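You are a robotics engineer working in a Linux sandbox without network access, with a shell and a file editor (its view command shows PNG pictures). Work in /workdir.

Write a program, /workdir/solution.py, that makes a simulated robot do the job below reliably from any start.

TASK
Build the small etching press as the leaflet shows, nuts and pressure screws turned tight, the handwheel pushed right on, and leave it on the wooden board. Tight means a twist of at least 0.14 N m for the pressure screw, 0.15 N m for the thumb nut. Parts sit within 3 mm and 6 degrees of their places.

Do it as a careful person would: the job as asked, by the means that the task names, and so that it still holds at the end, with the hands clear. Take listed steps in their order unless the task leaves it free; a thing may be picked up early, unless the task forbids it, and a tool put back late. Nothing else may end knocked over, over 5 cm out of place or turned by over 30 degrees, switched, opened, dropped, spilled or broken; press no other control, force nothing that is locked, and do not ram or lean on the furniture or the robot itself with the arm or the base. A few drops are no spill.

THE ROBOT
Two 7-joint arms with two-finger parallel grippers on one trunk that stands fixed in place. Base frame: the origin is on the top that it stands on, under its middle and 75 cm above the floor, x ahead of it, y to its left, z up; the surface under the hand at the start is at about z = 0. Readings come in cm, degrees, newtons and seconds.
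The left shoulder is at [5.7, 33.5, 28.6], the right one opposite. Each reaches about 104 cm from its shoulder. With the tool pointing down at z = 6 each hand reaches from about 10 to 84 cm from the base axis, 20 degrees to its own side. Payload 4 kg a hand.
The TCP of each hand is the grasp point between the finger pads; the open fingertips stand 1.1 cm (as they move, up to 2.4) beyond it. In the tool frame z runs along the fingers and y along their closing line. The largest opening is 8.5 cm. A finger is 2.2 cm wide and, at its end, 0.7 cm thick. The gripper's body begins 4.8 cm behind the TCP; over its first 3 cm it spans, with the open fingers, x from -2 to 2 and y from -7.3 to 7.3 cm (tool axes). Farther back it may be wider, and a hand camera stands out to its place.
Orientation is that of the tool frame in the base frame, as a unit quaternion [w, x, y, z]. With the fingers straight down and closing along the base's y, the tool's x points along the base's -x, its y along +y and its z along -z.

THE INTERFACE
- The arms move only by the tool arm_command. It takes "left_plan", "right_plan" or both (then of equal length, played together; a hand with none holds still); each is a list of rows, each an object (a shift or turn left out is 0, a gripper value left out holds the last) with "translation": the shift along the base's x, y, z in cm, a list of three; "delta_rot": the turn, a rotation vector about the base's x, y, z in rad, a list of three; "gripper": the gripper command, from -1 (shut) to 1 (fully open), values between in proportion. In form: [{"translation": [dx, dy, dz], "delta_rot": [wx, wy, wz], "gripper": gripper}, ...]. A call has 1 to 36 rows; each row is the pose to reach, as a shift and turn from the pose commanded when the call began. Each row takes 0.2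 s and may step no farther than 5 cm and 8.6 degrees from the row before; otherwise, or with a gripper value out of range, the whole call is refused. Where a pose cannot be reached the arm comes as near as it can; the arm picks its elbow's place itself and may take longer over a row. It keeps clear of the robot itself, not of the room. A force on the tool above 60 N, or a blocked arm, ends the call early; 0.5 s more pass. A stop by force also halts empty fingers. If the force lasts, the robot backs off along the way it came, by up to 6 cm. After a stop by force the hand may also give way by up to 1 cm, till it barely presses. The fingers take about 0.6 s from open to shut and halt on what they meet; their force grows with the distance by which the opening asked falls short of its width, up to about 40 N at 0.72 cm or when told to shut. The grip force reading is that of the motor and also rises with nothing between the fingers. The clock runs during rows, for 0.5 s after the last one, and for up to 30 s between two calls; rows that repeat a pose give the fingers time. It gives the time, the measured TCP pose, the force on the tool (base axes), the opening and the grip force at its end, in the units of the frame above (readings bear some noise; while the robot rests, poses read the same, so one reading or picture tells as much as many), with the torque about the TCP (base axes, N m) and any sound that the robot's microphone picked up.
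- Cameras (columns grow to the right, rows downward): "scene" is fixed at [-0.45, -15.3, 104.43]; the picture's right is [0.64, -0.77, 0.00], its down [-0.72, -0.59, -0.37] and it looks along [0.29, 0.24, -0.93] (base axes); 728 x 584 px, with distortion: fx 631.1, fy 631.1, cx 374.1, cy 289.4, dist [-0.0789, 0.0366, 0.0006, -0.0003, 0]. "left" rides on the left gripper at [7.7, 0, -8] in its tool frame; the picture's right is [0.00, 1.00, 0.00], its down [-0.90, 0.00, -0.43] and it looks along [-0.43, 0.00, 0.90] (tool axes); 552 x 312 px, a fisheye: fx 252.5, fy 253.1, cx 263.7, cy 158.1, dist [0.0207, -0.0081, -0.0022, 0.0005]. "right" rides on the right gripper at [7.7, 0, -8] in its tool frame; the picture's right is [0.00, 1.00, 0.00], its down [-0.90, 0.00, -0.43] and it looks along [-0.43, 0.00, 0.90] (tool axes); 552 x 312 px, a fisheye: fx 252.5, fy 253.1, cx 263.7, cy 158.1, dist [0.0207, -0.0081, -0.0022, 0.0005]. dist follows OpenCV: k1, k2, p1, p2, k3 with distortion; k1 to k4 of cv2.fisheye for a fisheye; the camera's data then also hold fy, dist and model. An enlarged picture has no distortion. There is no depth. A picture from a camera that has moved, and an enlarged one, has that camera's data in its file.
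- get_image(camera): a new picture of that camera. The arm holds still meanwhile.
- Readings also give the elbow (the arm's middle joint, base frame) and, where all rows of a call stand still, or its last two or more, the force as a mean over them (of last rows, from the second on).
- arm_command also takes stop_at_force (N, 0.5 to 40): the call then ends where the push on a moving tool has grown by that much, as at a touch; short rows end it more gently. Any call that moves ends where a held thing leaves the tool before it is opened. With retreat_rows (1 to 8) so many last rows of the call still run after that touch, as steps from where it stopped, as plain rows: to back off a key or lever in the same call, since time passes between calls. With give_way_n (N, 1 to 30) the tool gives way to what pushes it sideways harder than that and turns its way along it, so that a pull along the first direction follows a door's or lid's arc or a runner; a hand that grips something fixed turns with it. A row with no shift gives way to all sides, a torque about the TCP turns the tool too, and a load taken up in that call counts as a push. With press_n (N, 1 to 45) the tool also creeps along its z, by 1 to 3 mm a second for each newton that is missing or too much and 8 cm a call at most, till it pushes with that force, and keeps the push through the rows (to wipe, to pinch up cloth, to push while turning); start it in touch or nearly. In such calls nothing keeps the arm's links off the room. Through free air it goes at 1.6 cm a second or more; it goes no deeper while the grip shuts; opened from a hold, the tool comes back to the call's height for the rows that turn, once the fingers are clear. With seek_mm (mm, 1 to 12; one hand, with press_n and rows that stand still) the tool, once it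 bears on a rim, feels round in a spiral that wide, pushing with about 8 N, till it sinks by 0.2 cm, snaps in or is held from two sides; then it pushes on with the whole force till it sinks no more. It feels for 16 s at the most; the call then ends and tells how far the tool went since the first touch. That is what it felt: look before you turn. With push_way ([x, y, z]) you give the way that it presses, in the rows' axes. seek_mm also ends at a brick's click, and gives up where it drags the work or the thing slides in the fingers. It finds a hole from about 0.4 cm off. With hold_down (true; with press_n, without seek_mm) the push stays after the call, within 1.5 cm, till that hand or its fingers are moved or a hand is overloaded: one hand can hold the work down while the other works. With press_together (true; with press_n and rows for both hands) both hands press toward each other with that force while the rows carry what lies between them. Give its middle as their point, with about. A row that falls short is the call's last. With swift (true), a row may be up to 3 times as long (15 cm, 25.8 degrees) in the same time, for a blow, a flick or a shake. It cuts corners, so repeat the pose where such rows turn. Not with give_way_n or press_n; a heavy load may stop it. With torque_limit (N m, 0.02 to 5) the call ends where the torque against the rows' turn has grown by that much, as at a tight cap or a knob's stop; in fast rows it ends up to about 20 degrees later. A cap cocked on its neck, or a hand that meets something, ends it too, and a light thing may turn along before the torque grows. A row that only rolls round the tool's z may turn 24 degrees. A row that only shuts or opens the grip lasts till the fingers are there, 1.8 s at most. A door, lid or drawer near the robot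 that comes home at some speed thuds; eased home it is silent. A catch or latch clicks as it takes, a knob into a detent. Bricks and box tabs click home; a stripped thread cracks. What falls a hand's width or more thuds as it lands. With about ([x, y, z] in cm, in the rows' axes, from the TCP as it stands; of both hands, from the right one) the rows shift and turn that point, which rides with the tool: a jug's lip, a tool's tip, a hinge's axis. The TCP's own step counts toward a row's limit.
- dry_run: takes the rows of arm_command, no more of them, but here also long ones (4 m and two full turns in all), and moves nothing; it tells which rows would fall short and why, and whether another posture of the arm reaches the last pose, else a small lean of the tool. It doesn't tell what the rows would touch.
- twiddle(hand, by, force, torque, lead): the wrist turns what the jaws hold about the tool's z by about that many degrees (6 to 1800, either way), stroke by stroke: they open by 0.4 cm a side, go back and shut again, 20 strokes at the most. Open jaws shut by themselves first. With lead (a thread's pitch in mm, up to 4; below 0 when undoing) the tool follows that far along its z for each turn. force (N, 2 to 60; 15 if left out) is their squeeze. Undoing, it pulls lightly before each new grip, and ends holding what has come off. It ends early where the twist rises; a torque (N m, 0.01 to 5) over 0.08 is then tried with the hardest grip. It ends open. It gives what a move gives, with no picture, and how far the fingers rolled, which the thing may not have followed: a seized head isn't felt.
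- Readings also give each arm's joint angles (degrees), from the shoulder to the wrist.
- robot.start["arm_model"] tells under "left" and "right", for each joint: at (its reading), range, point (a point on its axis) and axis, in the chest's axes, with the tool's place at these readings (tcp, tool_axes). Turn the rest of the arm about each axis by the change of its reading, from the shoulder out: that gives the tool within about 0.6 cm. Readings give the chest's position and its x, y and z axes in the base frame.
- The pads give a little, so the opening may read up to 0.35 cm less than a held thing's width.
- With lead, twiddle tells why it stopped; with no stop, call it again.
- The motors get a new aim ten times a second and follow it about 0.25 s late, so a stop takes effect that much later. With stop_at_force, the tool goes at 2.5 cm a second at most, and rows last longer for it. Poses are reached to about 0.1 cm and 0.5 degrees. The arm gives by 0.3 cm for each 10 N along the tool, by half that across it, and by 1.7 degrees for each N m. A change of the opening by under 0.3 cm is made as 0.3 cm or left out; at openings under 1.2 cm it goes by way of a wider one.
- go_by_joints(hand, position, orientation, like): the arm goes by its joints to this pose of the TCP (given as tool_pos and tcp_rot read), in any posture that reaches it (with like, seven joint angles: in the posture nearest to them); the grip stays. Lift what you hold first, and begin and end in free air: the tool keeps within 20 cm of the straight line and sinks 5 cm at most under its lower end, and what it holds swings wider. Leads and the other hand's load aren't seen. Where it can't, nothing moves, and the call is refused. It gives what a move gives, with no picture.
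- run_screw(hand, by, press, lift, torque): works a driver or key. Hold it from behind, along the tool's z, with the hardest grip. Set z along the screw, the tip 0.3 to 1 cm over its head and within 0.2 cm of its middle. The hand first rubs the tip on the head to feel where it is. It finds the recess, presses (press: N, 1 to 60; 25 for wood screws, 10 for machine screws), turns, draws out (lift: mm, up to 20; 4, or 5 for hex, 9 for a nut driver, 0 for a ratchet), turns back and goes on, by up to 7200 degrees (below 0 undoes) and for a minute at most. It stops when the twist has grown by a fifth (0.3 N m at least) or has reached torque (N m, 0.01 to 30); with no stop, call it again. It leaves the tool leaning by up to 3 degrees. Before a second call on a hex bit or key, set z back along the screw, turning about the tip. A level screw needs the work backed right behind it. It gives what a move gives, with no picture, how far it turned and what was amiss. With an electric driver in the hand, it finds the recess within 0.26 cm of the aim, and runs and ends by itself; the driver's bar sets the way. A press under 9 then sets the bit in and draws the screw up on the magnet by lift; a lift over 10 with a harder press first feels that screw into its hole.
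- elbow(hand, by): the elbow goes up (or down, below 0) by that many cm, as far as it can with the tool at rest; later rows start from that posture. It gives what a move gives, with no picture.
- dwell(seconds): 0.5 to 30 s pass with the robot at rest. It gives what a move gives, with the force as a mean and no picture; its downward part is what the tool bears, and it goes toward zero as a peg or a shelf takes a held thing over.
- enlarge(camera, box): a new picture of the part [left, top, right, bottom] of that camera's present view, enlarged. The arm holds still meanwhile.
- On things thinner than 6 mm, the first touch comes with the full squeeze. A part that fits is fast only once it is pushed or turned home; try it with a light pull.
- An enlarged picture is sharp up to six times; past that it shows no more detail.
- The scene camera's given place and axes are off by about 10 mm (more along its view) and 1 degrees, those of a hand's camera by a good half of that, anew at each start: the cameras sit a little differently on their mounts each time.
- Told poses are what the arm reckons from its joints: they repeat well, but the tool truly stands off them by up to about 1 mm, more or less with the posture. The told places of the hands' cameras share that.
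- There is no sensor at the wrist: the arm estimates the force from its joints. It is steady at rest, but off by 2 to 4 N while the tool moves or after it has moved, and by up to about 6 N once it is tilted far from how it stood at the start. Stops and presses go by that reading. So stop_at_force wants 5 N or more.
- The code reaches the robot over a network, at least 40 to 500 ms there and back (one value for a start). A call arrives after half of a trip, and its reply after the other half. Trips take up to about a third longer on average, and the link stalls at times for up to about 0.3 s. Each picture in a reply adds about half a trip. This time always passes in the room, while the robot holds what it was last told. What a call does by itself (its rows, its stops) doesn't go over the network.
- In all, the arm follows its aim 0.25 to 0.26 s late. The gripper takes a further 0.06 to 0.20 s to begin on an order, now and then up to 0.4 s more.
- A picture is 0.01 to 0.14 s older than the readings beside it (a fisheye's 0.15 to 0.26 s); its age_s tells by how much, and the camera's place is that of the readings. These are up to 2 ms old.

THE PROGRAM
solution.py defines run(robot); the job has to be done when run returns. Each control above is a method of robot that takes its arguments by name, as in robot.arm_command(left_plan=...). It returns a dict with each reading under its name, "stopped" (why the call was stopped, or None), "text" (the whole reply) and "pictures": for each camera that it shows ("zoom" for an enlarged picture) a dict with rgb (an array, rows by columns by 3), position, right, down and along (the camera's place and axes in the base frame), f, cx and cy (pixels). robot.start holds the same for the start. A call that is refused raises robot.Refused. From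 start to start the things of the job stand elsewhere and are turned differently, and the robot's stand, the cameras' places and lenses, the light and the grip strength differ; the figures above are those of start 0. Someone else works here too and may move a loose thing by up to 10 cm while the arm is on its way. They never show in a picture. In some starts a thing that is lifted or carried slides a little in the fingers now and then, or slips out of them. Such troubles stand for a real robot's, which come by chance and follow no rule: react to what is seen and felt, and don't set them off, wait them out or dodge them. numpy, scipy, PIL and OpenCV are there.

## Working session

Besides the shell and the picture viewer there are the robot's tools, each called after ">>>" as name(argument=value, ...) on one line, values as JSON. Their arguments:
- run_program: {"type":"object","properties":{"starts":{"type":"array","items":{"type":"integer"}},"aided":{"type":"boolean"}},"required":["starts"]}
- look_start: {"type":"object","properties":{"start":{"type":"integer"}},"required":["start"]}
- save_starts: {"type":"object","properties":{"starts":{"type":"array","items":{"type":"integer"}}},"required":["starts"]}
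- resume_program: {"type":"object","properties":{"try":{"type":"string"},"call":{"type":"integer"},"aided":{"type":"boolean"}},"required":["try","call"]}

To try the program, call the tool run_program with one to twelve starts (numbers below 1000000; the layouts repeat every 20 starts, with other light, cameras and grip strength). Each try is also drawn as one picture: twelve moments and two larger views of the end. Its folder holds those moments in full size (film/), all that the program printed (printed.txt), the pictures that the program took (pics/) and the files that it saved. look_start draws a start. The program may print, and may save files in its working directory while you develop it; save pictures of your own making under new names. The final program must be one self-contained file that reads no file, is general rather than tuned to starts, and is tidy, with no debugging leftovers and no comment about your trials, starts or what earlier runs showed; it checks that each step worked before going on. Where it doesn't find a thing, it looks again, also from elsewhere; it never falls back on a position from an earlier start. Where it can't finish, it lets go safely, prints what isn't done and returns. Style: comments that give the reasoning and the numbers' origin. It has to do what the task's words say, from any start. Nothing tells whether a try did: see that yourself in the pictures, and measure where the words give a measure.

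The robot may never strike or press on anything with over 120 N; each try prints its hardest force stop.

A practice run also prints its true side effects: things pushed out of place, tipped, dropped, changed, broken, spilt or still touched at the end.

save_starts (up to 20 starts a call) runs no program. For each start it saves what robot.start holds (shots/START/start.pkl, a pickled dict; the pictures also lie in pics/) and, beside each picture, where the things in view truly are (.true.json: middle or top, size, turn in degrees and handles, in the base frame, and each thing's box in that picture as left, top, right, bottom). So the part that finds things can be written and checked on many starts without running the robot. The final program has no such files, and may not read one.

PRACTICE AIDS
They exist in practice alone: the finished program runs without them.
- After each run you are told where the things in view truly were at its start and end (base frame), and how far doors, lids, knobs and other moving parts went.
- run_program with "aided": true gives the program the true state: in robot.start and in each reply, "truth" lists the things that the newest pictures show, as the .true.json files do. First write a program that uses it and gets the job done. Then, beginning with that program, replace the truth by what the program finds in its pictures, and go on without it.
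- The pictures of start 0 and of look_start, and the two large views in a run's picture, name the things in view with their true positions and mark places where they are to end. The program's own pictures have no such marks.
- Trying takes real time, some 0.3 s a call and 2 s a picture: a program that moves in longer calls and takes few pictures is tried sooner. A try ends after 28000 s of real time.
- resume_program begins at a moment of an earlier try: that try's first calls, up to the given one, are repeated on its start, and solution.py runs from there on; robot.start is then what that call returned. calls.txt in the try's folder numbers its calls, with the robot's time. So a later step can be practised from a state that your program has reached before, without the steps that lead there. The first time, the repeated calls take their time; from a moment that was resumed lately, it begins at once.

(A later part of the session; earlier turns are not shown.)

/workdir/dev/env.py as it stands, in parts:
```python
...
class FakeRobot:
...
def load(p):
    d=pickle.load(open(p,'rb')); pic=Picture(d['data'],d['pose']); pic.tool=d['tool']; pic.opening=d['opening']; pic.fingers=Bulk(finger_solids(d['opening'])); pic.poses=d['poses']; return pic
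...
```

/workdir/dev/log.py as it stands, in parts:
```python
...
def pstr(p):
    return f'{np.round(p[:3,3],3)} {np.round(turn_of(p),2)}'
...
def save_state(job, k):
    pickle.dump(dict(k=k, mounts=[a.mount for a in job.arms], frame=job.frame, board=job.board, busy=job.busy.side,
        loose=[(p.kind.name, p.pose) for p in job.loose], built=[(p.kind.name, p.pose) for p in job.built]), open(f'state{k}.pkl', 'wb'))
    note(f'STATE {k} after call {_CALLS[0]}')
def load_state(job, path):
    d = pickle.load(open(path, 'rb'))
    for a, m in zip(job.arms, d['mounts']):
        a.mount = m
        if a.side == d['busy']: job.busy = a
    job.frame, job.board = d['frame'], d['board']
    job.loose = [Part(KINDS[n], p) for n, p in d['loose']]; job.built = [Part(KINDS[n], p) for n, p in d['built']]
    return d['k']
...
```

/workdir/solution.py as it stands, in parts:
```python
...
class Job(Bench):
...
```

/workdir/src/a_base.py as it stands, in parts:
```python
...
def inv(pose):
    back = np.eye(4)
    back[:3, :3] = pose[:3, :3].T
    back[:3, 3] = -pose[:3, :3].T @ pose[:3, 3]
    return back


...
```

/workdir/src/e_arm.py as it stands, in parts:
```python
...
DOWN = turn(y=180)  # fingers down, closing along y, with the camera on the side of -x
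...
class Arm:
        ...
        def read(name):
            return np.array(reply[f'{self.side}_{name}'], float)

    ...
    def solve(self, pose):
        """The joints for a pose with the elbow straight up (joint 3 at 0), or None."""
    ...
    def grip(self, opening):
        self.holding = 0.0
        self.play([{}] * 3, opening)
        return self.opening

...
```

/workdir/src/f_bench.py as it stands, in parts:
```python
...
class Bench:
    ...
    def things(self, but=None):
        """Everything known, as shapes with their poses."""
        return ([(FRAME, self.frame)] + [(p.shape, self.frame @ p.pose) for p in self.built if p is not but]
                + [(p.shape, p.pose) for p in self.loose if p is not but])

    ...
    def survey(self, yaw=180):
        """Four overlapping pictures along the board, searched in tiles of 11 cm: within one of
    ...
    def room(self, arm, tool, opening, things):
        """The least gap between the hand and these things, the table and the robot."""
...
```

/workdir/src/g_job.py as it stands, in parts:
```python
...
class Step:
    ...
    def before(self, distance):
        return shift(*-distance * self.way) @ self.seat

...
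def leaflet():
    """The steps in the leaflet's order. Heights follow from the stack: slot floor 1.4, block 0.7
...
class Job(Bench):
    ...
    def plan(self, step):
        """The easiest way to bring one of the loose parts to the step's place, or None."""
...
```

```bash
cd /workdir && cat src/e_kinds.py src/f_bench.py
```

```text
# ----------------------------------------------------------------------------------------------
# How each kind of part lies about, is gripped and goes into the frame
# ----------------------------------------------------------------------------------------------

class Grip:
    """The tool's pose on a part: the fingertips at a point, closing along y turned by yaw, and
    leaning about their closing line. The pads are meant to meet the part a little above the tips."""

    def __init__(self, width, tips, yaw=0.0, lean=0.0, roll=0.0):
        self.width, self.lean = width, lean
        self.pose = (turn(x=roll) @ shift(*tips) @ turn(z=yaw) @ turn(y=lean)
                     @ shift(z=tip_depth(width)) @ DOWN)


class Kind:
    """turns leave the part the same; rests are the ways that it lies on a top at z = 0, first
    the one in which it is laid out; period is the turn about the vertical that repeats those."""

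    def __init__(self, name, shape, count, turns, grips, rests, period=180):
        self.name, self.shape, self.count = name, shape, count
        self.turns, self.grips, self.rests, self.period = turns, grips, rests, period

    def stances(self, rest, level, cell):
        """So many that the rim moves by about three cells from one to the next."""
        count = math.ceil(math.radians(self.period) * self.shape.radius / (3.2 * cell))
        return [shift(z=level) @ turn(z=k * self.period / count) @ rest for k in range(count)]


def turns(axis, step, *others):
    rounds = [turn(**{axis: angle}) for angle in range(0, 360, step)]
    return rounds + [other @ pose for other in others for pose in rounds]


def roller_kind(name, shape, count, radius, *flips):
    """Rollers are laid out in cradles 0.7 high. The tips reach 0.6 or more below the axis."""
    grips = [Grip(2 * radius, (0, 0, -min(1.0, radius - 0.2)), yaw) for yaw in (0, 180)]
    return Kind(name, shape, count, turns('x', 10, *flips), grips,
                [shift(z=radius + 0.7), shift(z=radius)], 180 if flips else 360)


HALF_ROUND = turn(z=180)
# Larger things come first: they are the surer finds and rule out false ones in their place.
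KINDS = {kind.name: kind for kind in [
    Kind('bed', BED, 1, turns('z', 180), [Grip(1.2, (0, 8.4, .6), yaw) for yaw in (0, 180)],
         [shift(z=1.2), shift()]),
    roller_kind('upper roller', UPPER_ROLLER, 1, 1.8),
    roller_kind('lower roller', LOWER_ROLLER, 1, 1.4, HALF_ROUND),
    roller_kind('guide roller', GUIDE_ROLLER, 2, .8, HALF_ROUND),
    Kind('handwheel', WHEEL, 1, turns('x', 60, HALF_ROUND),
         [Grip(8.0, (-.4, 0, -.6), 180, roll=roll) for roll in range(-30, 30, 10)], [shift(z=4.0)]),
    Kind('bridge', BRIDGE, 2, turns('z', 180, turn(y=180)), [Grip(7.4, (0, 0, -.3))],
         [shift(z=1.1), shift(z=.4)]),
    Kind('pressure screw', SCREW, 2, turns('z', 30), [Grip(2.9, (0, 0, 3.5), 15)], [shift()], 30),
    Kind('bearing block', BLOCK, 4, turns('z', 180),
         [Grip(1.65, (0, 0, -.55 + .02 * abs(lean)), 90, lean) for lean in (0, -10, 10, -20, 20)],
         [shift(z=.8), shift(z=.8) @ turn(y=180)]),
    Kind('thumb nut', NUT, 4, turns('z', 30), [Grip(2.03, (0, 0, .35), 15)], [shift()], 30)]}

# An upper block is held by its top 0.65 only, since the roller's barrel stands right beside it.
TOP_GRIP = Grip(1.65, (0, 0, .15), 90)
TOP_GRIP.pose = turn(y=180) @ TOP_GRIP.pose


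class Part:
    def __init__(self, kind, pose):
        self.kind, self.shape, self.pose = kind, kind.shape, pose


# ----------------------------------------------------------------------------------------------
# The bench: where the frame, the board and the loose parts are, and how the hands get about
# ----------------------------------------------------------------------------------------------

TRAVEL = 21.0  # the TCP's height on the way: the press stands 13.2 high, the wheel hangs 5 below


class GiveUp(Exception):
    """The job can't go on."""


def fit(shape, picture, pose, spread, reach, screens=(), pivot=None):
    """The pose that suits the picture best, and the share of the edges that match then.

    spread is how far it may shift along and turn about the axes of pivot (else its own), and
    reach how many cm its edges may be off.
    """
    pivot = pose if pivot is None else pivot
    to_camera, from_pivot = inv(picture.pose), inv(pivot) @ pose
    reach = reach * picture.focal / norm(apply(to_camera, pivot[:3, 3]))
    by, match = adjust(shape, picture, lambda x: to_camera @ nudged(pivot, x) @ from_pivot, spread,
                       min(reach, 30), [(picture.fingers, picture.tool), *screens])
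    return nudged(pivot, by) @ from_pivot, match


def best_of(fits):
    return max(fits, key=lambda found: found[1], default=(None, 0.0))


def padded(shape, pose, margin):
    return apply(pose, shape.bounds + margin * np.sign(shape.bounds - shape.bounds.mean(axis=0)))


def green_patches(picture):
    """The middles of the largest green patches, in pixels."""
    mask = cv2.morphologyEx(np.uint8(tinted(picture.image, 'green')), cv2.MORPH_OPEN, np.ones((5, 5)))
    _, _, stats, middles = cv2.connectedComponentsWithStats(mask)
    return middles[1:][np.argsort(-stats[1:, cv2.CC_STAT_AREA])[:3]]


class Bench:
    def __init__(self, robot):
        self.robot = robot
        self.arms = [Arm(robot, 'left'), Arm(robot, 'right')]
        self.frame = self.board = self.busy = None
        self.loose = []  # parts, with their poses in the base frame
        self.built = []  # parts, with their poses in the frame

    def other(self, arm):
        return self.arms[arm is self.arms[0]]

    @staticmethod
    def upright(arm, x, y, z, wrist=0.0):
        """The pose there with the fingers down and the last joint at about this angle."""
        heading = math.degrees(math.atan2(y - arm.shoulder[1], x - arm.shoulder[0]))
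        return tool_pose(x, y, z, heading + 180 + wrist)

    def parking(self, arm):
        """High, and swung out to its own side, where the other arm never comes."""
        x, y = arm.shoulder[:2] + (14, 29 * np.sign(arm.shoulder[1]))
        return self.upright(arm, x, y, 32)

    def swing(self, arm, goal, opening=None):
        """To a pose in free air, in a straight line, winding the last joint the way it can go."""
        joints = arm.solve(goal)
        if joints is None:
            raise GiveUp('a pose is out of reach')
        spin = ((joints - arm.joints) * arm.axes[:, 2])[::2].sum()
        stopped = arm.move(goal, opening, 4.0, spin + wrap(turn_of(goal @ inv(arm.pose))[2] - spin))
        if not stopped and abs(arm.joints - joints).max() > 20:
            arm.go_by_joints(goal, joints)
        return stopped

    def wake(self):
        for arm in self.arms:
            arm.move(shift(z=max(0, 32 - arm.pose[2, 3])) @ arm.pose, WIDEST)
            arm.go_by_joints(self.parking(arm), arm.solve(self.parking(arm)))

    def frame_in(self, picture, near, half, yaws):
        """The frame as one picture shows it. A raw camera may be off by 1 cm and 1 degree."""
        stances = [shift(z=BOARD + z) @ turn(z=yaw) for yaw in yaws for z in range(-2, 3)]
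        guesses = scan(picture, FRAME, stances, near, half, 0.15, keep=2)
        return best_of(fit(FRAME, picture, guess, [1, 1, 1, 2, 2, 2], 0.7) for _, guess in guesses)

    def find_frame(self, arm):
        """A first, rough place of the frame: the big green thing."""
        side = np.sign(arm.shoulder[1])
        for x, y in ((32, 5), (32, -20), (34, 20)):
            self.swing(arm, tool_pose(x, y * side, 32))
            wide = arm.look(box((x - 18, x + 18), (y * side - 40, y * side + 40), (0, 5)))
            for pixel in green_patches(wide):
                near = wide.on_level(pixel, 4)
                picture = arm.look(box((-12, 12), (-12, 12), (-3, 6)) + near)
                pose, match = self.frame_in(picture, near, 3.5, range(-90, 90, 5))
                if match > 0.55:
                    self.frame = shift(*pose[:2, 3], BOARD) @ turn(z=yaw_of(pose))
                    return
        raise GiveUp('the frame is not to be seen')

    def calibrate(self, arm):
        """The camera's true seat on the hand is the one with which the frame, seen from all
        round, always stands level at one place on the board."""
        views = []
        for wrist, aside in itertools.product((120, 0, -120), (-7, 7)):
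            # Views from off the middle tell a turned camera from a turned frame.
            self.swing(arm, self.upright(arm, *self.frame[:2, 3], 22, wrist) @ shift(-2, aside))
            picture = arm.look(apply(self.frame, box((-7.5, 7.5), (-10, 10), (0, 10))))
            yaws = yaw_of(self.frame) + np.arange(-6, 7, 3)
            pose, match = self.frame_in(picture, self.frame[:2, 3], 3, yaws)
            log('cal', picture, FRAME, pose, match)
            if match > 0.6:
                views.append((arm.pose @ arm.mount, inv(picture.pose) @ pose))
        if len(views) < 5:
            return False

        def misfit(x):
            # A single view gives the frame's middle to about 0.03 cm and its turn to 0.12 degrees.
            back = inv(shift(x[6], x[7], BOARD + 5) @ turn(z=x[8]))
            errors = [back @ nudged(camera, x) @ seen @ shift(z=5) for camera, seen in views]
            return np.concatenate([np.r_[e[:3, 3] / 0.03, turn_of(e) / 0.12] for e in errors])

        best = least_squares(misfit, np.r_[np.zeros(6), self.frame[:2, 3], yaw_of(self.frame)],
                             loss='soft_l1', f_scale=2)
        log('calib', arm.side, best.x, np.sqrt(np.mean(best.fun ** 2)))
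        arm.mount = nudged(arm.mount, best.x)
        self.frame = shift(*best.x[6:8], BOARD) @ turn(z=best.x[8])
        return np.sqrt(np.mean(best.fun ** 2)) < 3

    def track_frame(self, arm, screens=()):
        """Sets the frame's pose right from where the camera is. Whether it could be seen."""
        picture = arm.look(padded(FRAME, self.frame, 1))

        def fitted(guess, reach):
            hiding = [(part.shape, guess @ part.pose) for part in self.built] + list(screens)
            return fit(FRAME, picture, guess, [.3, .3, .03, .1, .1, .5], reach, hiding)

        pose, match = fitted(self.frame, 0.25)
        if match < 0.7:
            stances = [shift(z=BOARD) @ turn(z=yaw_of(self.frame) + yaw) for yaw in range(-12, 13, 3)]
            guesses = scan(picture, FRAME, stances, self.frame[:2, 3], 3, 0.12)
            pose, match = best_of([(pose, match)] + [fitted(guess, 0.4) for _, guess in guesses])
        log('frame', *[picture] * (match < 0.7), FRAME, pose, match)
        if match > 0.55:
            self.frame = pose
        return match > 0.55

    def find_board(self, arm):
        self.swing(arm, self.raised(arm, shift(*self.frame[:2, 3], 0) @ HALF_ROUND @ DOWN, 34))
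        picture = arm.look(apply(self.frame, box((-18, 18), (-46, 46), (0, 0))))
        stances = [shift(z=BOARD) @ turn(z=yaw_of(self.frame) + yaw) for yaw in range(-20, 21)]
        for _, guess in scan(picture, PLANK, stances, self.frame[:2, 3], 10, 0.3):
            pose, match = fit(PLANK, picture, guess, [1, 1, .01, .01, .01, 1], 1)
            log('board', picture, PLANK, pose, match)
            if match > 0.4:
                self.board = pose
                return True
        return False

    # Finding the loose parts

    def things(self, but=None):
        """Everything known, as shapes with their poses."""
        return ([(FRAME, self.frame)] + [(p.shape, self.frame @ p.pose) for p in self.built if p is not but]
                + [(p.shape, p.pose) for p in self.loose if p is not but])

    def level(self, point):
        """The height of the top under this point."""
        return BOARD if (abs(apply(inv(self.board), [*point[:2], 0])[:2]) < (15, 41)).all() else 0.0

    def identify(self, kind, picture, near, half, but=None):
        """The pose of a part of this kind near a point (or None), and what the find is worth:
        the amount of edge that it explains, since a plainer outline often fits a richer one."""
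        distance = norm(picture.pose[:3, 3] - near)
        cell = max(distance / 300, kind.shape.radius / 45)
        others = [(shape, pose) for shape, pose in self.things(but)
                  if norm(pose[:3, 3] - near) < shape.radius + kind.shape.radius + 4]
        finds = []
        for rest in kind.rests:
            stances = kind.stances(rest, self.level(near), cell)
            for score, guess in scan(picture, kind.shape, stances, near, half, cell, keep=2):
                pose, match = fit(kind.shape, picture, guess, [.3, .3, .03, .3, .3, 5], 3 * cell,
                                  others, shift(*guess[:3, 3]))
                shown = len(kind.shape.seen_from(apply(inv(pose), picture.pose[:3, 3])))
                if match > 0.45 and match + score > 1.2 and not self.taken(kind.shape, pose, but):
                    finds.append((pose, (match + score - 1) * shown * (1.1 if rest is kind.rests[0] else 1)))
                log('   cand', kind.name, pose, score, match, shown)
        return best_of(finds)

    def taken(self, shape, pose, but=None):
        """Whether a known thing fills a good part of that place."""
        return any((other.distance(apply(inv(at) @ pose, shape.inner)) < 0.1).mean() > 0.1
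                   for other, at in self.things(but) if norm(at[:3, 3] - pose[:3, 3]) < 20)

    def survey(self, yaw=180):
        """Four overlapping pictures along the board, searched in tiles of 11 cm: within one of
        those a part looks about the same."""
        pictures = []
        for y in (30, 10, -10, -30):
            middle = self.board @ shift(y=y)
            above = shift(*middle[:2, 3], 30) @ turn(z=yaw_of(middle) + yaw) @ DOWN @ shift(3)
            arm = min(self.arms, key=lambda arm: norm(above[:2, 3] - arm.shoulder[:2])
                      + 15 * (arm is not self.busy))
            self.travel(arm, self.raised(arm, above, 0), WIDEST)
            pictures.append(arm.look(apply(middle, box((-16, 16), (-16, 16), (0, 1)))))
        tiles = [apply(self.board, (x, y, 0)) for x in (-11, 0, 11) for y in np.arange(-38.5, 39, 11)]
        views = [min(pictures, key=lambda p: abs(p.project(tile) - p.size / 2).max()) for tile in tiles]
        self.loose = []
        for kind in KINDS.values():
            missing = kind.count - sum(part.kind is kind for part in self.built)
            cell = max(0.12, kind.shape.radius / 35)
            stances = [pose for rest in kind.rests[:2] for pose in kind.stances(rest, BOARD, cell)]
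            guesses = [(score, pose, picture) for tile, picture in zip(tiles, views) if missing
                       for score, pose in scan(picture, kind.shape, stances, tile, 6, cell)]
            guesses = [(guess, picture) for score, guess, picture in sorted(guesses, key=lambda entry: -entry[0])
                       if score > 0.55 and not self.taken(kind.shape, guess)]
            finds = [self.identify(kind, picture, guess[:3, 3], 2) for guess, picture in guesses[:3 * missing + 2]]
            for pose, worth in sorted(finds, key=lambda found: -found[1]):
                if missing and worth and not self.taken(kind.shape, pose):
                    self.loose.append(Part(kind, pose))
                    missing -= 1
            log('survey', kind.name, missing, *[p.pose for p in self.loose if p.kind is kind])
        log('survey', pictures[0]); log('survey', pictures[1]); log('survey', pictures[2]); log('survey', pictures[3])

    # Getting about

    def room(self, arm, tool, opening, things):
        """The least gap between the hand and these things, the table and the robot."""
        hand = hand_shape(round(opening, 1))
        spots = apply(tool, np.vstack([hand.points, hand.corners]))
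        # Behind the board the leaflet stands, leaning back by 30 degrees.
        behind = 16.5 + 0.55 * spots[:, 2] - apply(inv(self.board), spots)[:, 0]
        # The robot keeps a hand 7 cm from an arm's foot and 9.5 from its shoulder and the trunk.
        posts = [np.hypot(*(spots[:, :2] - each.shoulder[:2]).T)
                 - np.where((spots[:, 2] > 20) & (each is not arm), 9.5, 7) for each in self.arms]
        gaps = [spots[:, 2].min() - self.level(tool[:3, 3]), behind.min(), np.min(posts),
                np.hypot(*spots[:, :2].T).min() - 9.5]
        for shape, pose in things:
            if norm(pose[:3, 3] - tool[:3, 3]) < shape.radius + 14:
                gaps.append(shape.distance(apply(inv(pose), spots)).min())
                gaps.append(hand.distance(apply(inv(tool) @ pose, shape.points[::7])).min())
        return min(gaps)

    def raised(self, arm, pose, by):
        """The pose so much higher, and as far toward the frame as it takes to be in reach."""
        pose = shift(z=by) @ pose
        way = (self.frame[:2, 3] - pose[:2, 3]) / (norm(self.frame[:2, 3] - pose[:2, 3]) + 1e-9)
        for step in np.arange(0, 25, 1.5):
            moved = shift(*way * step) @ pose
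            if arm.solve(moved) is not None and (
                    self.board is None or self.room(arm, moved, WIDEST, []) > 0):
                return moved
        return None

    def aloft(self, arm, pose):
        return self.raised(arm, pose, max(0, TRAVEL - pose[2, 3]))

    def rise(self, arm):
        if arm.pose[2, 3] < TRAVEL - 0.5:
            goal = self.aloft(arm, arm.pose)
            return arm.move(shift(z=TRAVEL - arm.pose[2, 3]) @ arm.pose if goal is None else goal)
        return None

    def park(self, arm):
        self.rise(arm)
        self.swing(arm, self.parking(arm), WIDEST)

    def travel(self, arm, goal, opening=None, rise=True):
        """Up, across and down to a pose, with the other arm parked. Gives why it stopped, or None."""
        if self.busy not in (None, arm):
            self.park(self.busy)
        self.busy = arm
        if not rise:
            return arm.move(goal, opening)
        return (self.rise(arm) or self.swing(arm, self.aloft(arm, goal), opening)
                or (arm.move(goal) if goal[2, 3] < TRAVEL else None))

    def view(self, arm, shape, pose, but=None, avoid=None):
        """Brings the camera above a shape, on the side from which the most of it shows, and if
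        an earlier camera pose is to be avoided, well away from that."""
        middle = apply(pose, shape.bounds.mean(axis=0))

        def merit(tool):
            eye = (tool @ arm.mount)[:3, 3]
            points = apply(pose, shape.points[shape.seen_from(apply(inv(pose), eye), 60)])
            hidden = [other.hides(apply(inv(at), points), apply(inv(at), eye)) for other, at in self.things(but)
                      if norm(at[:3, 3] - middle) < 15]
            return (-np.any(hidden, axis=0).mean() - norm(turn_of(tool @ inv(arm.pose))) / 1800
                    - norm(tool[:2, 3] - middle[:2]) / 30 - (avoid is not None and norm(eye - avoid[:3, 3]) < 10))

        # At 17 the fingertips clear the finished press by 2.7 cm.
        tools = [self.raised(arm, tool_pose(*middle[:2], 17, yaw) @ shift(-3), 0) for yaw in range(0, 360, 45)]
        self.travel(arm, max((tool for tool in tools if tool is not None), key=merit), WIDEST)

    def strain(self, arm, tool, openings, things, least):
        """How ill a pose suits the arm: by lean, by joints near their ends and by lack of room.
        None if it can't be taken, or leaves less room than least."""
        lean = math.degrees(math.acos(min(1, -tool[2, 2])))
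        joints = arm.solve(tool) if lean < 42 else None
        if joints is None or arm.solve(shift(z=3) @ tool) is None:
            return None
        room = min(self.room(arm, tool, opening, things) for opening in openings)
        if room < least or self.aloft(arm, tool) is None:
            return None
        return (lean / 10 + max(0, abs(joints[3] - 90) - 40) / 12 + max(0, abs(joints[6]) - 120) / 30
                + 3 * max(0, 0.6 - room))
```

```bash
cd /workdir && cat src/g_job.py
```

```text
# ----------------------------------------------------------------------------------------------
# The job
# ----------------------------------------------------------------------------------------------

TWIST = 0.25  # N m: the 0.15 asked for, and a margin for the wrist's rough reckoning


class Step:
    """A part's place in the frame. Going along way, the part meets the frame entry cm before its
    place and is let go of short cm before it. Later it is set right if it is over play cm off."""

    def __init__(self, name, seat, entry, short=0.0, play=0.2, grips=None, pitch=0.0, way=(0, 0, -1)):
        self.kind, self.seat, self.entry, self.short = KINDS[name], seat, entry, short
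        self.grips, self.play, self.pitch = grips or self.kind.grips, play, pitch
        self.way = np.array(way, float)
        self.part = Part(self.kind, seat)

    def before(self, distance):
        return shift(*-distance * self.way) @ self.seat

    def lacking(self, pose):
        """How far a pose in the frame still lies before the place."""
        return (self.seat - pose)[:3, 3] @ self.way


def leaflet():
    """The steps in the leaflet's order. Heights follow from the stack: slot floor 1.4, block 0.7
    under the journal, lower roller 2.6 + 1.4, bed 0.6, upper roller 1.8, cheeks 7.8, bridge 0.8.
    The threads are M6 and M8; they take hold about six turns before they are home."""
    sides = (5.5, -5.5)
    return ([Step('bearing block', shift(x, 0, 2.2), 6.4) for x in sides]
            + [Step('lower roller', shift(z=2.6), 5.7)]
            + [Step('guide roller', shift(0, y, 3.2), 1.7) for y in (-6.2, 6.2)]
            + [Step('bed', shift(z=4.0), 5.7, play=0.14), Step('upper roller', shift(z=6.4), 1.9, play=0.12)]
            + [Step('bearing block', shift(x, 0, 6.8) @ turn(y=180), 1.8, 1.25, grips=[TOP_GRIP]) for x in sides]
            + [Step('bridge', shift(x, 0, 8.2), 1.9) for x in sides]
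            + [Step('thumb nut', shift(x, y, 8.6), 1.1, 0.6, pitch=1.0) for x in sides for y in (2.7, -2.7)]
            + [Step('pressure screw', shift(x, 0, 7.6), 1.0, 0.75, pitch=1.25) for x in sides]
            + [Step('handwheel', shift(-7.7, 0, 6.4), 2.4, 1.2, way=(1, 0, 0))])


class Plan:
    """Which arm takes which part with which grip; the turns pick among the part's equal poses."""

    def __init__(self, arm, grip, part, take_turn, put_turn, short):
        self.arm, self.grip, self.part, self.short = arm, grip, part, short
        self.take, self.put_turn = part.pose @ take_turn @ grip.pose, put_turn


class Job(Bench):
    def prepare(self):
        self.wake()
        self.find_frame(self.arms[0])
        for arm in self.arms:
            if self.busy is not None:
                self.park(self.busy)
            self.busy = arm
            if not (self.calibrate(arm) or self.calibrate(arm)):
                raise GiveUp(f'the {arm.side} camera could not be set true')
        if not self.find_board(self.busy):
            raise GiveUp('the board is not to be seen')
        self.survey()

    # Taking a part up

    def plan(self, step):
        """The easiest way to bring one of the loose parts to the step's place, or None."""
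        best, least = None, math.inf
        for arm, grip in itertools.product(self.arms, step.grips):
            puts = []
            for put_turn in step.kind.turns:
                # A leaning hand may have to let go early; the part then slides down its slot.
                for short in step.short + np.arange(0, 4 if grip.lean else 0.1, 0.5):
                    tool = self.frame @ step.before(short) @ put_turn @ grip.pose
                    strain = self.strain(arm, tool, (grip.width, min(WIDEST, grip.width + 0.8)),
                                         self.things(), 0.3 if grip.lean else 0.02)
                    first = self.frame @ step.before(step.entry + 1.2) @ put_turn @ grip.pose
                    if strain is not None and self.strain(arm, first, (grip.width,), [], 0) is not None:
                        puts.append((strain, tool, put_turn, short))
                        break
            for part, take_turn in itertools.product(self.loose, step.kind.turns):
                if part.kind is step.kind and puts:
                    tool = part.pose @ take_turn @ grip.pose
                    strain = self.strain(arm, tool, (grip.width, min(WIDEST, grip.width + 1.2)),
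                                         self.things(part), 0.1)
                    for more, put, put_turn, short in puts if strain is not None else ():
                        # Turning costs time, and swings a long part about.
                        cost = (strain + more + 0.7 * (arm is not self.busy)
                                + norm(turn_of(put @ inv(tool))) / 1000 * (2 + step.kind.shape.radius))
                        if cost < least:
                            best, least = Plan(arm, grip, part, take_turn, put_turn, short), cost
        log('plan', step.kind.name, least, *([best.arm.side, best.take @ inv(DOWN), best.short] if best else []))
        return best

    def fetch(self, step):
        """Takes up a part for the step. Gives the plan."""
        for attempt in range(6):
            plan = self.plan(step)
            if plan is None:
                self.survey((180, 90, -90)[attempt % 3])
                continue
            arm, part, grip = plan.arm, plan.part, plan.grip
            self.travel(arm, self.raised(arm, plan.take, 7), WIDEST)
            picture = arm.look(padded(part.shape, part.pose, 1.5))
            pose, _ = self.identify(part.kind, picture, part.pose[:3, 3], 1.5, part)
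            if pose is None:
                log('gone', picture)
                self.survey()
                continue
            log('take', picture, part.shape, pose)
            part.pose = pose
            take = min((pose @ each @ grip.pose for each in part.kind.turns),
                       key=lambda tool: norm(turn_of(tool @ inv(plan.take))))
            if norm(turn_of(take @ inv(plan.take))) < 20 and self.take(arm, take, grip, 1.2):
                self.loose.remove(part)
                arm.move(shift(z=3) @ arm.pose, step=1)
                return plan
        raise GiveUp(f'no {step.kind.name} could be taken up')

    def take(self, arm, tool, grip, slack):
        """Down round the part, with the fingers that much wider, and shut. Whether they have it."""
        opening = min(WIDEST, grip.width + slack)
        stopped = (arm.move(shift(z=4) @ tool, opening) or arm.settle(shift(z=2.5) @ tool, 0.08)
                   or arm.move(tool, step=1, stop_at_force=10))
        if not stopped and abs(arm.grip(0) - grip.width) < 0.25:
            st(arm, 'shut')
            arm.holding = grip.width
            return True
        st(arm, 'missed')
        arm.grip(opening)
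        arm.move(shift(z=4) @ arm.pose, step=1)
        return False

    def let_go(self, arm, width):
        arm.grip(min(WIDEST, width + 0.8))
        arm.move(shift(z=max(5, 14 - arm.pose[2, 3])) @ arm.pose, step=1.5)

    # Putting it in

    def in_hand(self, arm, shape, held):
        """The part's pose in the tool. Between flat pads it can only slide along x and z, and
        tip about y."""
        picture = arm.look(padded(shape, arm.pose @ held, 1.0))
        pivot = arm.pose @ shift(z=tip_depth(arm.opening) - 0.5)

        def fitted(x, z, tip):
            slid = nudged(pivot, [x, 0, z, 0, tip, 0]) @ inv(pivot) @ arm.pose @ held
            return fit(shape, picture, slid, [.2, .05, .2, .5, 2, .5], 0.3, self.things(), pivot)

        pose, match = fitted(0, 0, 0)
        if match < 0.65:
            pose, match = best_of(fitted(*slide) for slide in itertools.product(
                (0, -.4, .4), (0, .4, .8), (0, -8, 8)))
        log('held', picture, shape, pose, match, 'slid', inv(pivot) @ pose @ inv(arm.pose @ held) @ pivot)
        if match < 0.5:
            raise Slipped
        return inv(arm.pose) @ pose

    def aim(self, arm, step, screens):
        """The step's place as the camera sees it from here. The part in the hand is seen from the
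        same spot, so what is wrong with the camera's place drops out."""
        if not self.track_frame(arm, screens):
            raise GiveUp('the frame is lost')
        if step.kind.shape is not SCREW:
            return self.frame
        # A screw goes into the bridge's hole, and the bridge has 0.06 cm of play on its studs.
        bridge = min((part for part in self.built if part.shape is BRIDGE),
                     key=lambda part: norm(part.pose - step.seat))
        picture = arm.look(padded(BRIDGE, self.frame @ bridge.pose, 0.3))
        pose, match = fit(BRIDGE, picture, self.frame @ bridge.pose, [.05, .05, .01, .1, .1, .5], 0.15,
                          self.things(bridge)[1:] + screens)
        log('bridge', picture, BRIDGE, pose, match, inv(self.frame) @ pose)
        return pose @ inv(bridge.pose) if match > 0.6 else self.frame

    def insert(self, step, plan):
        """Brings the part in till it is to be let go of. Whether it went in."""
        arm, shape, held = plan.arm, step.kind.shape, inv(plan.grip.pose)
        frame, wheel = self.frame, shape is WHEEL

        def tool(distance):
            return frame @ step.before(distance) @ plan.put_turn @ inv(held)

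        def lacking():
            return step.lacking(inv(frame) @ arm.pose @ held)

        # The wheel's hub grips its shaft with about 9 N; all else goes in freely.
        push = dict(step=0.15 if step.pitch or wheel else 0.3, stop_at_force=16 if wheel else 8)
        for attempt in range(4):
            # Level with its shaft, the wheel would be hidden by the pressure screw's knob.
            self.travel(arm, shift(z=5 if wheel else 0.3) @ tool(step.entry + 1.2), rise=attempt == 0)
            held = self.in_hand(arm, shape, held)
            frame = self.aim(arm, step, [(shape, arm.pose @ held)])
            way = frame[:3, :3] @ step.way
            for distance in (0.9, 0.5):
                arm.move(tool(step.entry + distance))
            arm.settle(tool(step.entry + 0.2), 0.025, way)
            log('off', (arm.pose - tool(step.entry + 0.2))[:3, 3], turn_of(arm.pose @ inv(tool(0))))
            end = plan.short - (0.4 if step.pitch or wheel else 0)
            arm.move(tool(end), **push)
            st(arm, f'in {lacking():.2f}')
            # In by half its way, or by 0.35 cm, a part is past the rim that it could have met.
            if lacking() > step.entry - min(0.35, (step.entry - plan.short) / 2) - 0.5 * wheel:
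                arm.play([{}] * 3, press_n=8, seek_mm=2, push_way=list(way))
                arm.move(shift(*way * (lacking() - end)) @ arm.pose, **push)
                st(arm, f'sought {lacking():.2f}')
            if lacking() < plan.short + (0.18 if step.pitch else 0.35):
                return True
            arm.move(tool(step.entry + 1.2), step=1)
        return False

    def press_down(self, arm, step):
        """An upper block drops the last bit by itself, and may hang on its journal. The shut
        fingers press it home, a little outward so that they miss the roller's barrel."""
        top = apply(self.frame, step.seat[:3, 3] * (1.05, 1, 1)) + (0, 0, 0.8 + tip_depth(0))
        tool = tool_pose(*top, yaw_of(arm.pose @ inv(DOWN)))
        arm.move(shift(z=2) @ tool, 0)
        arm.move(shift(z=-0.5) @ tool, step=0.4, stop_at_force=10)
        st(arm, f'pressed {arm.pose[2, 3] - top[2]:.2f}')
        arm.move(shift(z=5) @ tool, step=1.5)

    def tighten(self, arm, step):
        """Turns a nut or screw down, two turns at a time. It is tight once it stands at its place
        and a new grip can't turn it on. Whether it got there."""
        grip, lacking = step.grips[0], step.short
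        for _ in range(12):
            rolled, tight = arm.twiddle(720, step.pitch, TWIST)
            lacking = max(0, lacking - rolled / 3600 * step.pitch)
            pose = self.measure(arm, step, (lacking, lacking + 0.25))
            if pose is None:
                return False
            lacking = max(0, step.lacking(pose))
            st(arm, f'turned {rolled} {tight} {lacking:.2f} {arm.joints[6]}')
            if tight and lacking < 0.15 and rolled < 15:
                return True
            # The strokes leave the hand a little askew.
            middle = apply(self.frame, (*pose[:2, 3], step.seat[2, 3] + lacking + grip.pose[2, 3]))
            arm.settle(tool_pose(*middle, yaw_of(arm.pose @ inv(DOWN))), 0.06)
        return False

    def find_flats(self, step):
        """Turns the wheel's place to suit the roller's hexagon: the hub has 4 degrees of play."""
        roller = next(part for part in self.built if part.shape is UPPER_ROLLER)
        arm, camera = self.busy, None
        for _ in range(3):
            self.view(arm, HEX_END, self.frame @ roller.pose, roller, camera)
            self.track_frame(arm)
            axle, camera = self.frame @ roller.pose, arm.pose @ arm.mount
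            picture = arm.look(padded(HEX_END, axle, 1))
            pose, match = best_of(fit(HEX_END, picture, axle @ turn(x=angle), [.1, .1, .05, 10, .1, .1], 0.15,
                                      self.things(roller), axle @ shift(-8)) for angle in (0, -20, 20))
            log('hex', picture, HEX_END, pose, match, inv(self.frame) @ pose)
            if match > 0.75:
                phase = wrap(turn_of(inv(self.frame) @ pose)[0], 60)
                step.seat = step.part.pose = shift(*step.seat[:3, 3]) @ turn(x=phase)
                return
        raise GiveUp("the roller's hexagon is not to be seen")

    def push_on(self, arm, step, lacking, force):
        """The hand would meet the pressure screw's knob before the wheel is home. So the edges of
        the fingers, 6.4 cm apart, push its rim the rest of the way, up to a hard stop."""
        def tool(distance, grip):
            return self.frame @ shift(*step.before(distance)[:3, 3]) @ grip.pose

        grips = [Grip(6.4, (-.6 - 1.1, 0, -1), yaw, roll=roll) for yaw in (180, 0) for roll in (0, -20, 20)]
        strains = [[self.strain(arm, tool(distance, grip), (6.4,), self.things(step.part), 0.1)
                    for distance in (0, lacking + 0.6)] for grip in grips]
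        options = [(sum(pair) + norm(turn_of(tool(0, grip) @ inv(arm.pose))) / 100, k)
                   for k, (grip, pair) in enumerate(zip(grips, strains)) if None not in pair]
        if not options:
            raise GiveUp('the handwheel is out of reach')
        grip = grips[min(options)[1]]
        self.travel(arm, shift(z=8) @ tool(lacking + 0.6, grip), 6.4)
        arm.move(tool(lacking + 0.6, grip), step=1, stop_at_force=10)
        arm.move(tool(-1.2, grip), step=0.15, stop_at_force=force)
        st(arm, f'pushed {(arm.pose - tool(0, grip))[:3, 3]}')
        arm.move(tool(lacking + 0.6, grip), step=1)
        arm.move(shift(z=8) @ arm.pose, step=2)

    # Checking it

    def measure(self, arm, step, distances):
        """The pose in the frame of the step's part, looked for at these distances before its
        place, or None."""
        shape = step.kind.shape
        picture = arm.look(padded(shape, self.frame @ step.before(np.mean(distances)), 1.5))
        # Nuts and screws may stand turned any way; their 12 flats repeat every 30 degrees.
        guesses = [self.frame @ step.before(distance) @ turn(z=angle) for distance in distances
                   for angle in ((0, 10, 20) if step.pitch else (0,))]
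        pose, match = best_of(fit(shape, picture, guess, [.15, .15, .15, 1, 1, 5 if step.pitch else 1], 0.3,
                                  self.things(step.part), shift(*guess[:3, 3])) for guess in guesses)
        log('measure', picture, shape, pose, match, inv(self.frame) @ pose @ inv(step.seat) @ shift(*step.seat[:3, 3]))
        return inv(self.frame) @ pose if match > 0.6 else None

    def locate(self, arm, step, here):
        """The part's pose in the frame, or None if it shows from no side."""
        camera = None
        for attempt in range(3):
            if attempt or not here:
                self.view(arm, step.kind.shape, self.frame @ step.seat, step.part, camera)
            elif arm.opening < WIDEST - 0.3:
                arm.grip(WIDEST)
            camera = arm.pose @ arm.mount
            if self.track_frame(arm, [(step.kind.shape, self.frame @ step.seat)]):
                pose = self.measure(arm, step, np.arange(0, 1.7, 0.4))
                if pose is not None:
                    return pose
        return None

    def slide(self, step, pose):
        """Grips a part that sits a little off its place and slides it there."""
        options = [(strain + (arm is not self.busy), k, arm, each @ grip.pose, grip)
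                   for k, (arm, each, grip) in enumerate(itertools.product(self.arms, step.kind.turns, step.grips))
                   for strain in [self.strain(arm, self.frame @ pose @ each @ grip.pose,
                                              (grip.width, min(WIDEST, grip.width + 0.8)), self.things(step.part), 0.05)]
                   if strain is not None]
        if options:
            _, _, arm, hold, grip = min(options)
            tool = self.frame @ shift(*pose[:3, 3] - step.seat[:3, 3]) @ step.seat @ hold
            self.travel(arm, shift(z=max(5, 14 - tool[2, 3])) @ tool, min(WIDEST, grip.width + 0.8))
            if self.take(arm, tool, grip, 0.8):
                arm.settle(self.frame @ step.seat @ hold, 0.04)
                self.let_go(arm, grip.width)

    def check(self, step, here=True):
        """Sees that the part sits at its place, and sets it right if it is a little off."""
        for attempt in range(4):
            pose = self.locate(self.busy, step, here)
            if pose is None:
                return False
            lacking = step.lacking(pose)
            aside = norm(np.cross((pose - step.seat)[:3, 3], step.way))
            if aside < step.play and lacking < 0.2 or attempt == 3:
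                return math.hypot(aside, lacking) < 0.3
            here = step.kind.shape is not WHEEL
            if step.kind.shape is WHEEL:
                self.push_on(self.busy, step, lacking, 17 + 9 * attempt)
            elif step.grips[0] is TOP_GRIP:
                self.press_down(self.busy, step)
            else:
                self.slide(step, pose)
        return False

    def do(self, step):
        if step.kind.shape is WHEEL:
            self.find_flats(step)
        for _ in range(4):
            try:
                plan = self.fetch(step)
                arm = plan.arm
                if not self.insert(step, plan):
                    raise GiveUp(f'the {step.kind.name} does not go in')
                if step.pitch:
                    done = self.tighten(arm, step)
                    self.let_go(arm, arm.opening - 0.8)
                else:
                    self.let_go(arm, plan.grip.width)
                    if plan.grip is TOP_GRIP:
                        self.press_down(arm, step)
                    done = self.check(step, here=step.kind.shape is not WHEEL)
                if done:
                    self.built.append(step.part)
                    return
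                log('NOT DONE')
            except Slipped:
                st(self.busy, 'SLIPPED'); log('slip', self.busy.look(box((-15, 15), (-15, 15), (0, 0)) + self.busy.pose[:3, 3] * (1, 1, 0)))
                self.busy.grip(WIDEST)
            self.survey()
        raise GiveUp(f'the {step.kind.name} could not be put in')
```

```bash
cd /workdir && cat dev/log.py dev/x_7.py dev/env.py dev/build.sh dev/sub.py
```

```text
# ---- development only ----
import pickle, time as _time
from PIL import Image
np.set_printoptions(suppress=True, linewidth=170, precision=3)
_N = [0]
def overlay(picture, items):
    im = np.clip(picture.rgb, 0, 255).astype(np.uint8).copy()
    for shape, pose in items:
        _, px, _ = edges_in(picture, shape, inv(picture.pose) @ pose, [(picture.fingers, picture.tool)], 500)
        for u in px:
            cv2.circle(im, (int(u[0] * 16), int(u[1] * 16)), 10, (255, 0, 255), -1, cv2.LINE_AA, 4)
    return im
def pstr(p):
    return f'{np.round(p[:3,3],3)} {np.round(turn_of(p),2)}'
def log(tag, *what):
    out, items, pic = [], [], None
    what = list(what)
    while what:
        w = what.pop(0)
        if isinstance(w, Picture): pic = w
        elif isinstance(w, Shape): items.append((w, what[0]))
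        elif isinstance(w, np.ndarray) and w.shape == (4, 4): out.append(pstr(w))
        elif isinstance(w, float): out.append(f'{w:.3f}')
        else: out.append(str(w))
    if pic is not None:
        _N[0] += 1
        name = f'v{_N[0]:03d}_{tag.replace(" ", "_")}'
        Image.fromarray(overlay(pic, items)).save(name + '.jpg', quality=88)
        pickle.dump(dict(data=dict(rgb=pic.rgb, f=pic.focal, cx=pic.centre[0], cy=pic.centre[1]), pose=pic.pose, tool=pic.tool,
                         opening=pic.opening, poses=[p for _, p in items]), open(name + '.pkl', 'wb'))
        out.append('-> ' + name)
    note(f'[{_CALLS[0]}|{_CALLS[1]:.0f}s]', tag, *out)
def note(*a):
    with open('log.txt', 'a') as f: print(*a, file=f)
_CALLS = [0, 0.0]
_look = Arm.look
def _look2(self, *a, **k):
    p = _look(self, *a, **k); p.opening = self.opening; return p
Arm.look = _look2
_pinit = Picture.__init__
def _pinit2(self, data, pose):
    _pinit(self, data, pose); self.rgb = data['rgb']
Picture.__init__ = _pinit2
class Spy:
    def __init__(s, r): s._r = r; s.start = r.start; s.Refused = r.Refused
    def __getattr__(s, n):
        f = getattr(s._r, n)
        def g(**k):
            _CALLS[0] += 1
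            try: r = f(**k)
            except s.Refused as e:
                note('REFUSED', n, e); raise
            _CALLS[1] = r.get('time_s', _CALLS[1]) if isinstance(r, dict) else _CALLS[1]
            t = r.get('text', '')
            extra = [l for l in t.splitlines() if l.strip() and not l.startswith(('time_s', 'left_', 'right_', 'chest', 'left joints allow', 'right joints allow'))]
            if n not in ('enlarge', 'get_image') and extra: note(f'   <{_CALLS[0]} {n}>', ' | '.join(extra)[:600])
            return r
        return g
def st(arm, tag=''):
    r = arm.reply
    log(tag, arm.side, np.round(arm.pose[:3, 3], 2), np.round(turn_of(arm.pose @ inv(DOWN)), 2), 'F', arm.force, 'M', r[arm.side + '_moment'], 'w', arm.opening, r[arm.side + '_grasp_force'])
def save_state(job, k):
    pickle.dump(dict(k=k, mounts=[a.mount for a in job.arms], frame=job.frame, board=job.board, busy=job.busy.side,
        loose=[(p.kind.name, p.pose) for p in job.loose], built=[(p.kind.name, p.pose) for p in job.built]), open(f'state{k}.pkl', 'wb'))
    note(f'STATE {k} after call {_CALLS[0]}')
def load_state(job, path):
    d = pickle.load(open(path, 'rb'))
    for a, m in zip(job.arms, d['mounts']):
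        a.mount = m
        if a.side == d['busy']: job.busy = a
    job.frame, job.board = d['frame'], d['board']
    job.loose = [Part(KINDS[n], p) for n, p in d['loose']]; job.built = [Part(KINDS[n], p) for n, p in d['built']]
    return d['k']
class _Start:
    def __init__(s, r, n):
        s._r = r; s.Refused = r.Refused; s.start = pickle.load(open(f'/workdir/shots/{n}/start.pkl', 'rb'))
    def __getattr__(s, n): return getattr(s._r, n)
def resumed(robot, n, path):
    job = Job(Spy(_Start(robot, n))); k = load_state(job, path)
    r = job.robot.dwell(seconds=0.5)
    for a in job.arms: a.note(r)
    return job, k
_TRUTH = {}
def truth(job):
    r = job.robot.get_image(camera='scene')
    Image.fromarray(r['pictures']['scene']['rgb']).save(f'scene{_CALLS[0]}.jpg')
    for t in r.get('truth') or []: note('   TRUTH', t['name'], t.get('centre', t.get('top')), t.get('yaw'), t.get('tilt'))
def run(robot):
    job = Job(Spy(robot)); steps = leaflet()
    try:
        job.prepare()
        for k, step in enumerate(steps):
            save_state(job, k); job.do(step)
            if k in (8, 16): log('bed', job.check(steps[5], here=False))
        save_state(job, 18)
        job.park(job.busy)
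        print('done')
    except Exception as e:
        import traceback; note(traceback.format_exc()); print('FAILED', len(job.built), repr(e))
        truth(job)
import pickle,time,glob,sys,os,json
for _f in sorted(glob.glob('/workdir/src/[a-y]_*.py')): exec(compile(open(_f).read(),_f,'exec'))
np.set_printoptions(suppress=True,linewidth=170,precision=3)
class FakeRobot:
    class Refused(Exception): pass
    def __init__(s,n): s.start=pickle.load(open(f'/workdir/shots/{n}/start.pkl','rb'))
exec(compile(open('/workdir/dev/log.py').read(),'log.py','exec'))
def load(p):
    d=pickle.load(open(p,'rb')); pic=Picture(d['data'],d['pose']); pic.tool=d['tool']; pic.opening=d['opening']; pic.fingers=Bulk(finger_solids(d['opening'])); pic.poses=d['poses']; return pic
def sheet(ims,out='/tmp/a.png',cols=3):
    h=max(i.shape[0] for i in ims);w=max(i.shape[1] for i in ims)
    W=np.zeros((h*((len(ims)+cols-1)//cols),w*cols,3),np.uint8)
    for k,i in enumerate(ims): W[(k//cols)*h:(k//cols)*h+i.shape[0],(k%cols)*w:(k%cols)*w+i.shape[1]]=i
    Image.fromarray(W).save(out)
#!/bin/bash
# usage: dev/build.sh [extra dev file ...]; with no argument the final program
cd /workdir
if [ $# -eq 0 ]; then cat src/[a-z]_*.py > solution.py; else cat src/[a-y]_*.py "$@" > solution.py; fi
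python3 -m py_compile solution.py && wc -l solution.py
def sub(path, old, new):
    path = '/workdir/src/' + path
    s = open(path).read(); assert s.count(old) == 1, (path, old, s.count(old)); open(path, 'w').write(s.replace(old, new))
```

View /workdir/start0/pics/000_scene.png

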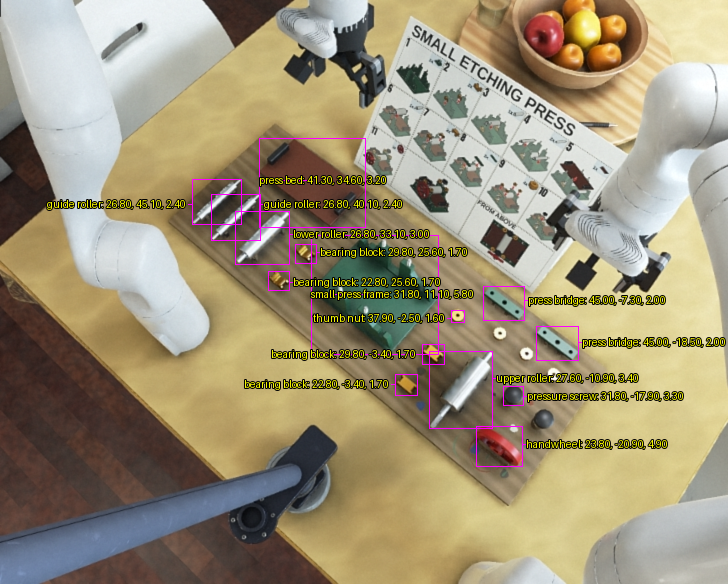

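```bash
cd /workdir && sed -i "/log('   cand'/d" src/f_bench.py && cat > /tmp/t3.py <<'EOF'
exec(open('/workdir/dev/env.py').read())
os.chdir('/tmp')
job = Job(FakeRobot(0)); load_state(job, '/workdir/runs/008_start0/state0.pkl')
pics=[load(f'/workdir/runs/008_start0/v0{k}_survey.pkl') for k in (14,15,16,17)]
it=iter(pics); job.travel=lambda *a,**k: None
for a in job.arms: a.look=lambda *x: next(it)
job.survey(); save_state(job,0)
steps=leaflet()
for s in steps[:8]:
    p=job.plan(s); job.loose.remove(p.part); job.built.append(s.part); job.busy=p.arm
s=steps[8]; grip=s.grips[0]
for arm in job.arms:
  for t in s.kind.turns:
    tool=job.frame@s.before(s.short)@t@grip.pose
    print(arm.side, pstr(tool@inv(DOWN)), arm.solve(tool), [job.room(arm,tool,o,job.things()) for o in (grip.width, grip.width+.8)])
    for part in job.loose:
        if part.kind is s.kind:
            tool=part.pose@t@grip.pose
            print('   take', pstr(tool@inv(DOWN)), arm.solve(tool), [job.room(arm,tool,o,job.things(part)) for o in (grip.width, grip.width+1.2)])
EOF
python3 /tmp/t3.py
```

```text
left [26.314 11.116 11.543] [-0.   -0.   89.94] [ 46.822  17.365   0.    129.261   0.01   33.372  43.218] [np.float64(-0.0011398516911529377), np.float64(0.03619014830884737)]
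   take [29.794 -3.389  4.293] [ 0.02  0.11 90.19] [ 56.528  38.506   0.    108.181  -0.172  33.303  33.419] [np.float64(0.9451467210950008), np.float64(1.0020279593791086)]
left [26.314 11.116 11.543] [  0.    -0.   -90.06] [  46.85    17.356    0.     129.277    0.01    33.365 -136.809] [np.float64(-0.0011398516911533818), np.float64(0.03619014830884648)]
   take [29.794 -3.389  4.293] [ -0.11   0.02 -89.81] [  56.549   38.501    0.     108.195   -0.172   33.295 -146.602] [np.float64(0.9451467210949999), np.float64(1.0020279593791077)]
right [26.314 11.116 11.543] [-0.   -0.   89.94] [  65.119   35.689    0.      94.46    -0.006   49.853 -155.167] [np.float64(-0.0011398516911529377), np.float64(0.03619014830884737)]
   take [29.794 -3.389  4.293] [ 0.02  0.11 90.19] [  51.003   34.472    0.     118.609   -0.061   27.019 -140.757] [np.float64(0.9451467210950008), np.float64(1.0020279593791086)]
right [26.314 11.116 11.543] [  0.    -0.   -90.06] [65.121 35.692  0.    94.454 -0.006 49.856 24.831] [np.float64(-0.0011398516911533818), np.float64(0.03619014830884648)]
   take [29.794 -3.389  4.293] [ -0.11   0.02 -89.81] [ 51.006  34.474   0.    118.605  -0.062  27.022  39.24 ] [np.float64(0.9451467210949999), np.float64(1.0020279593791077)]
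```

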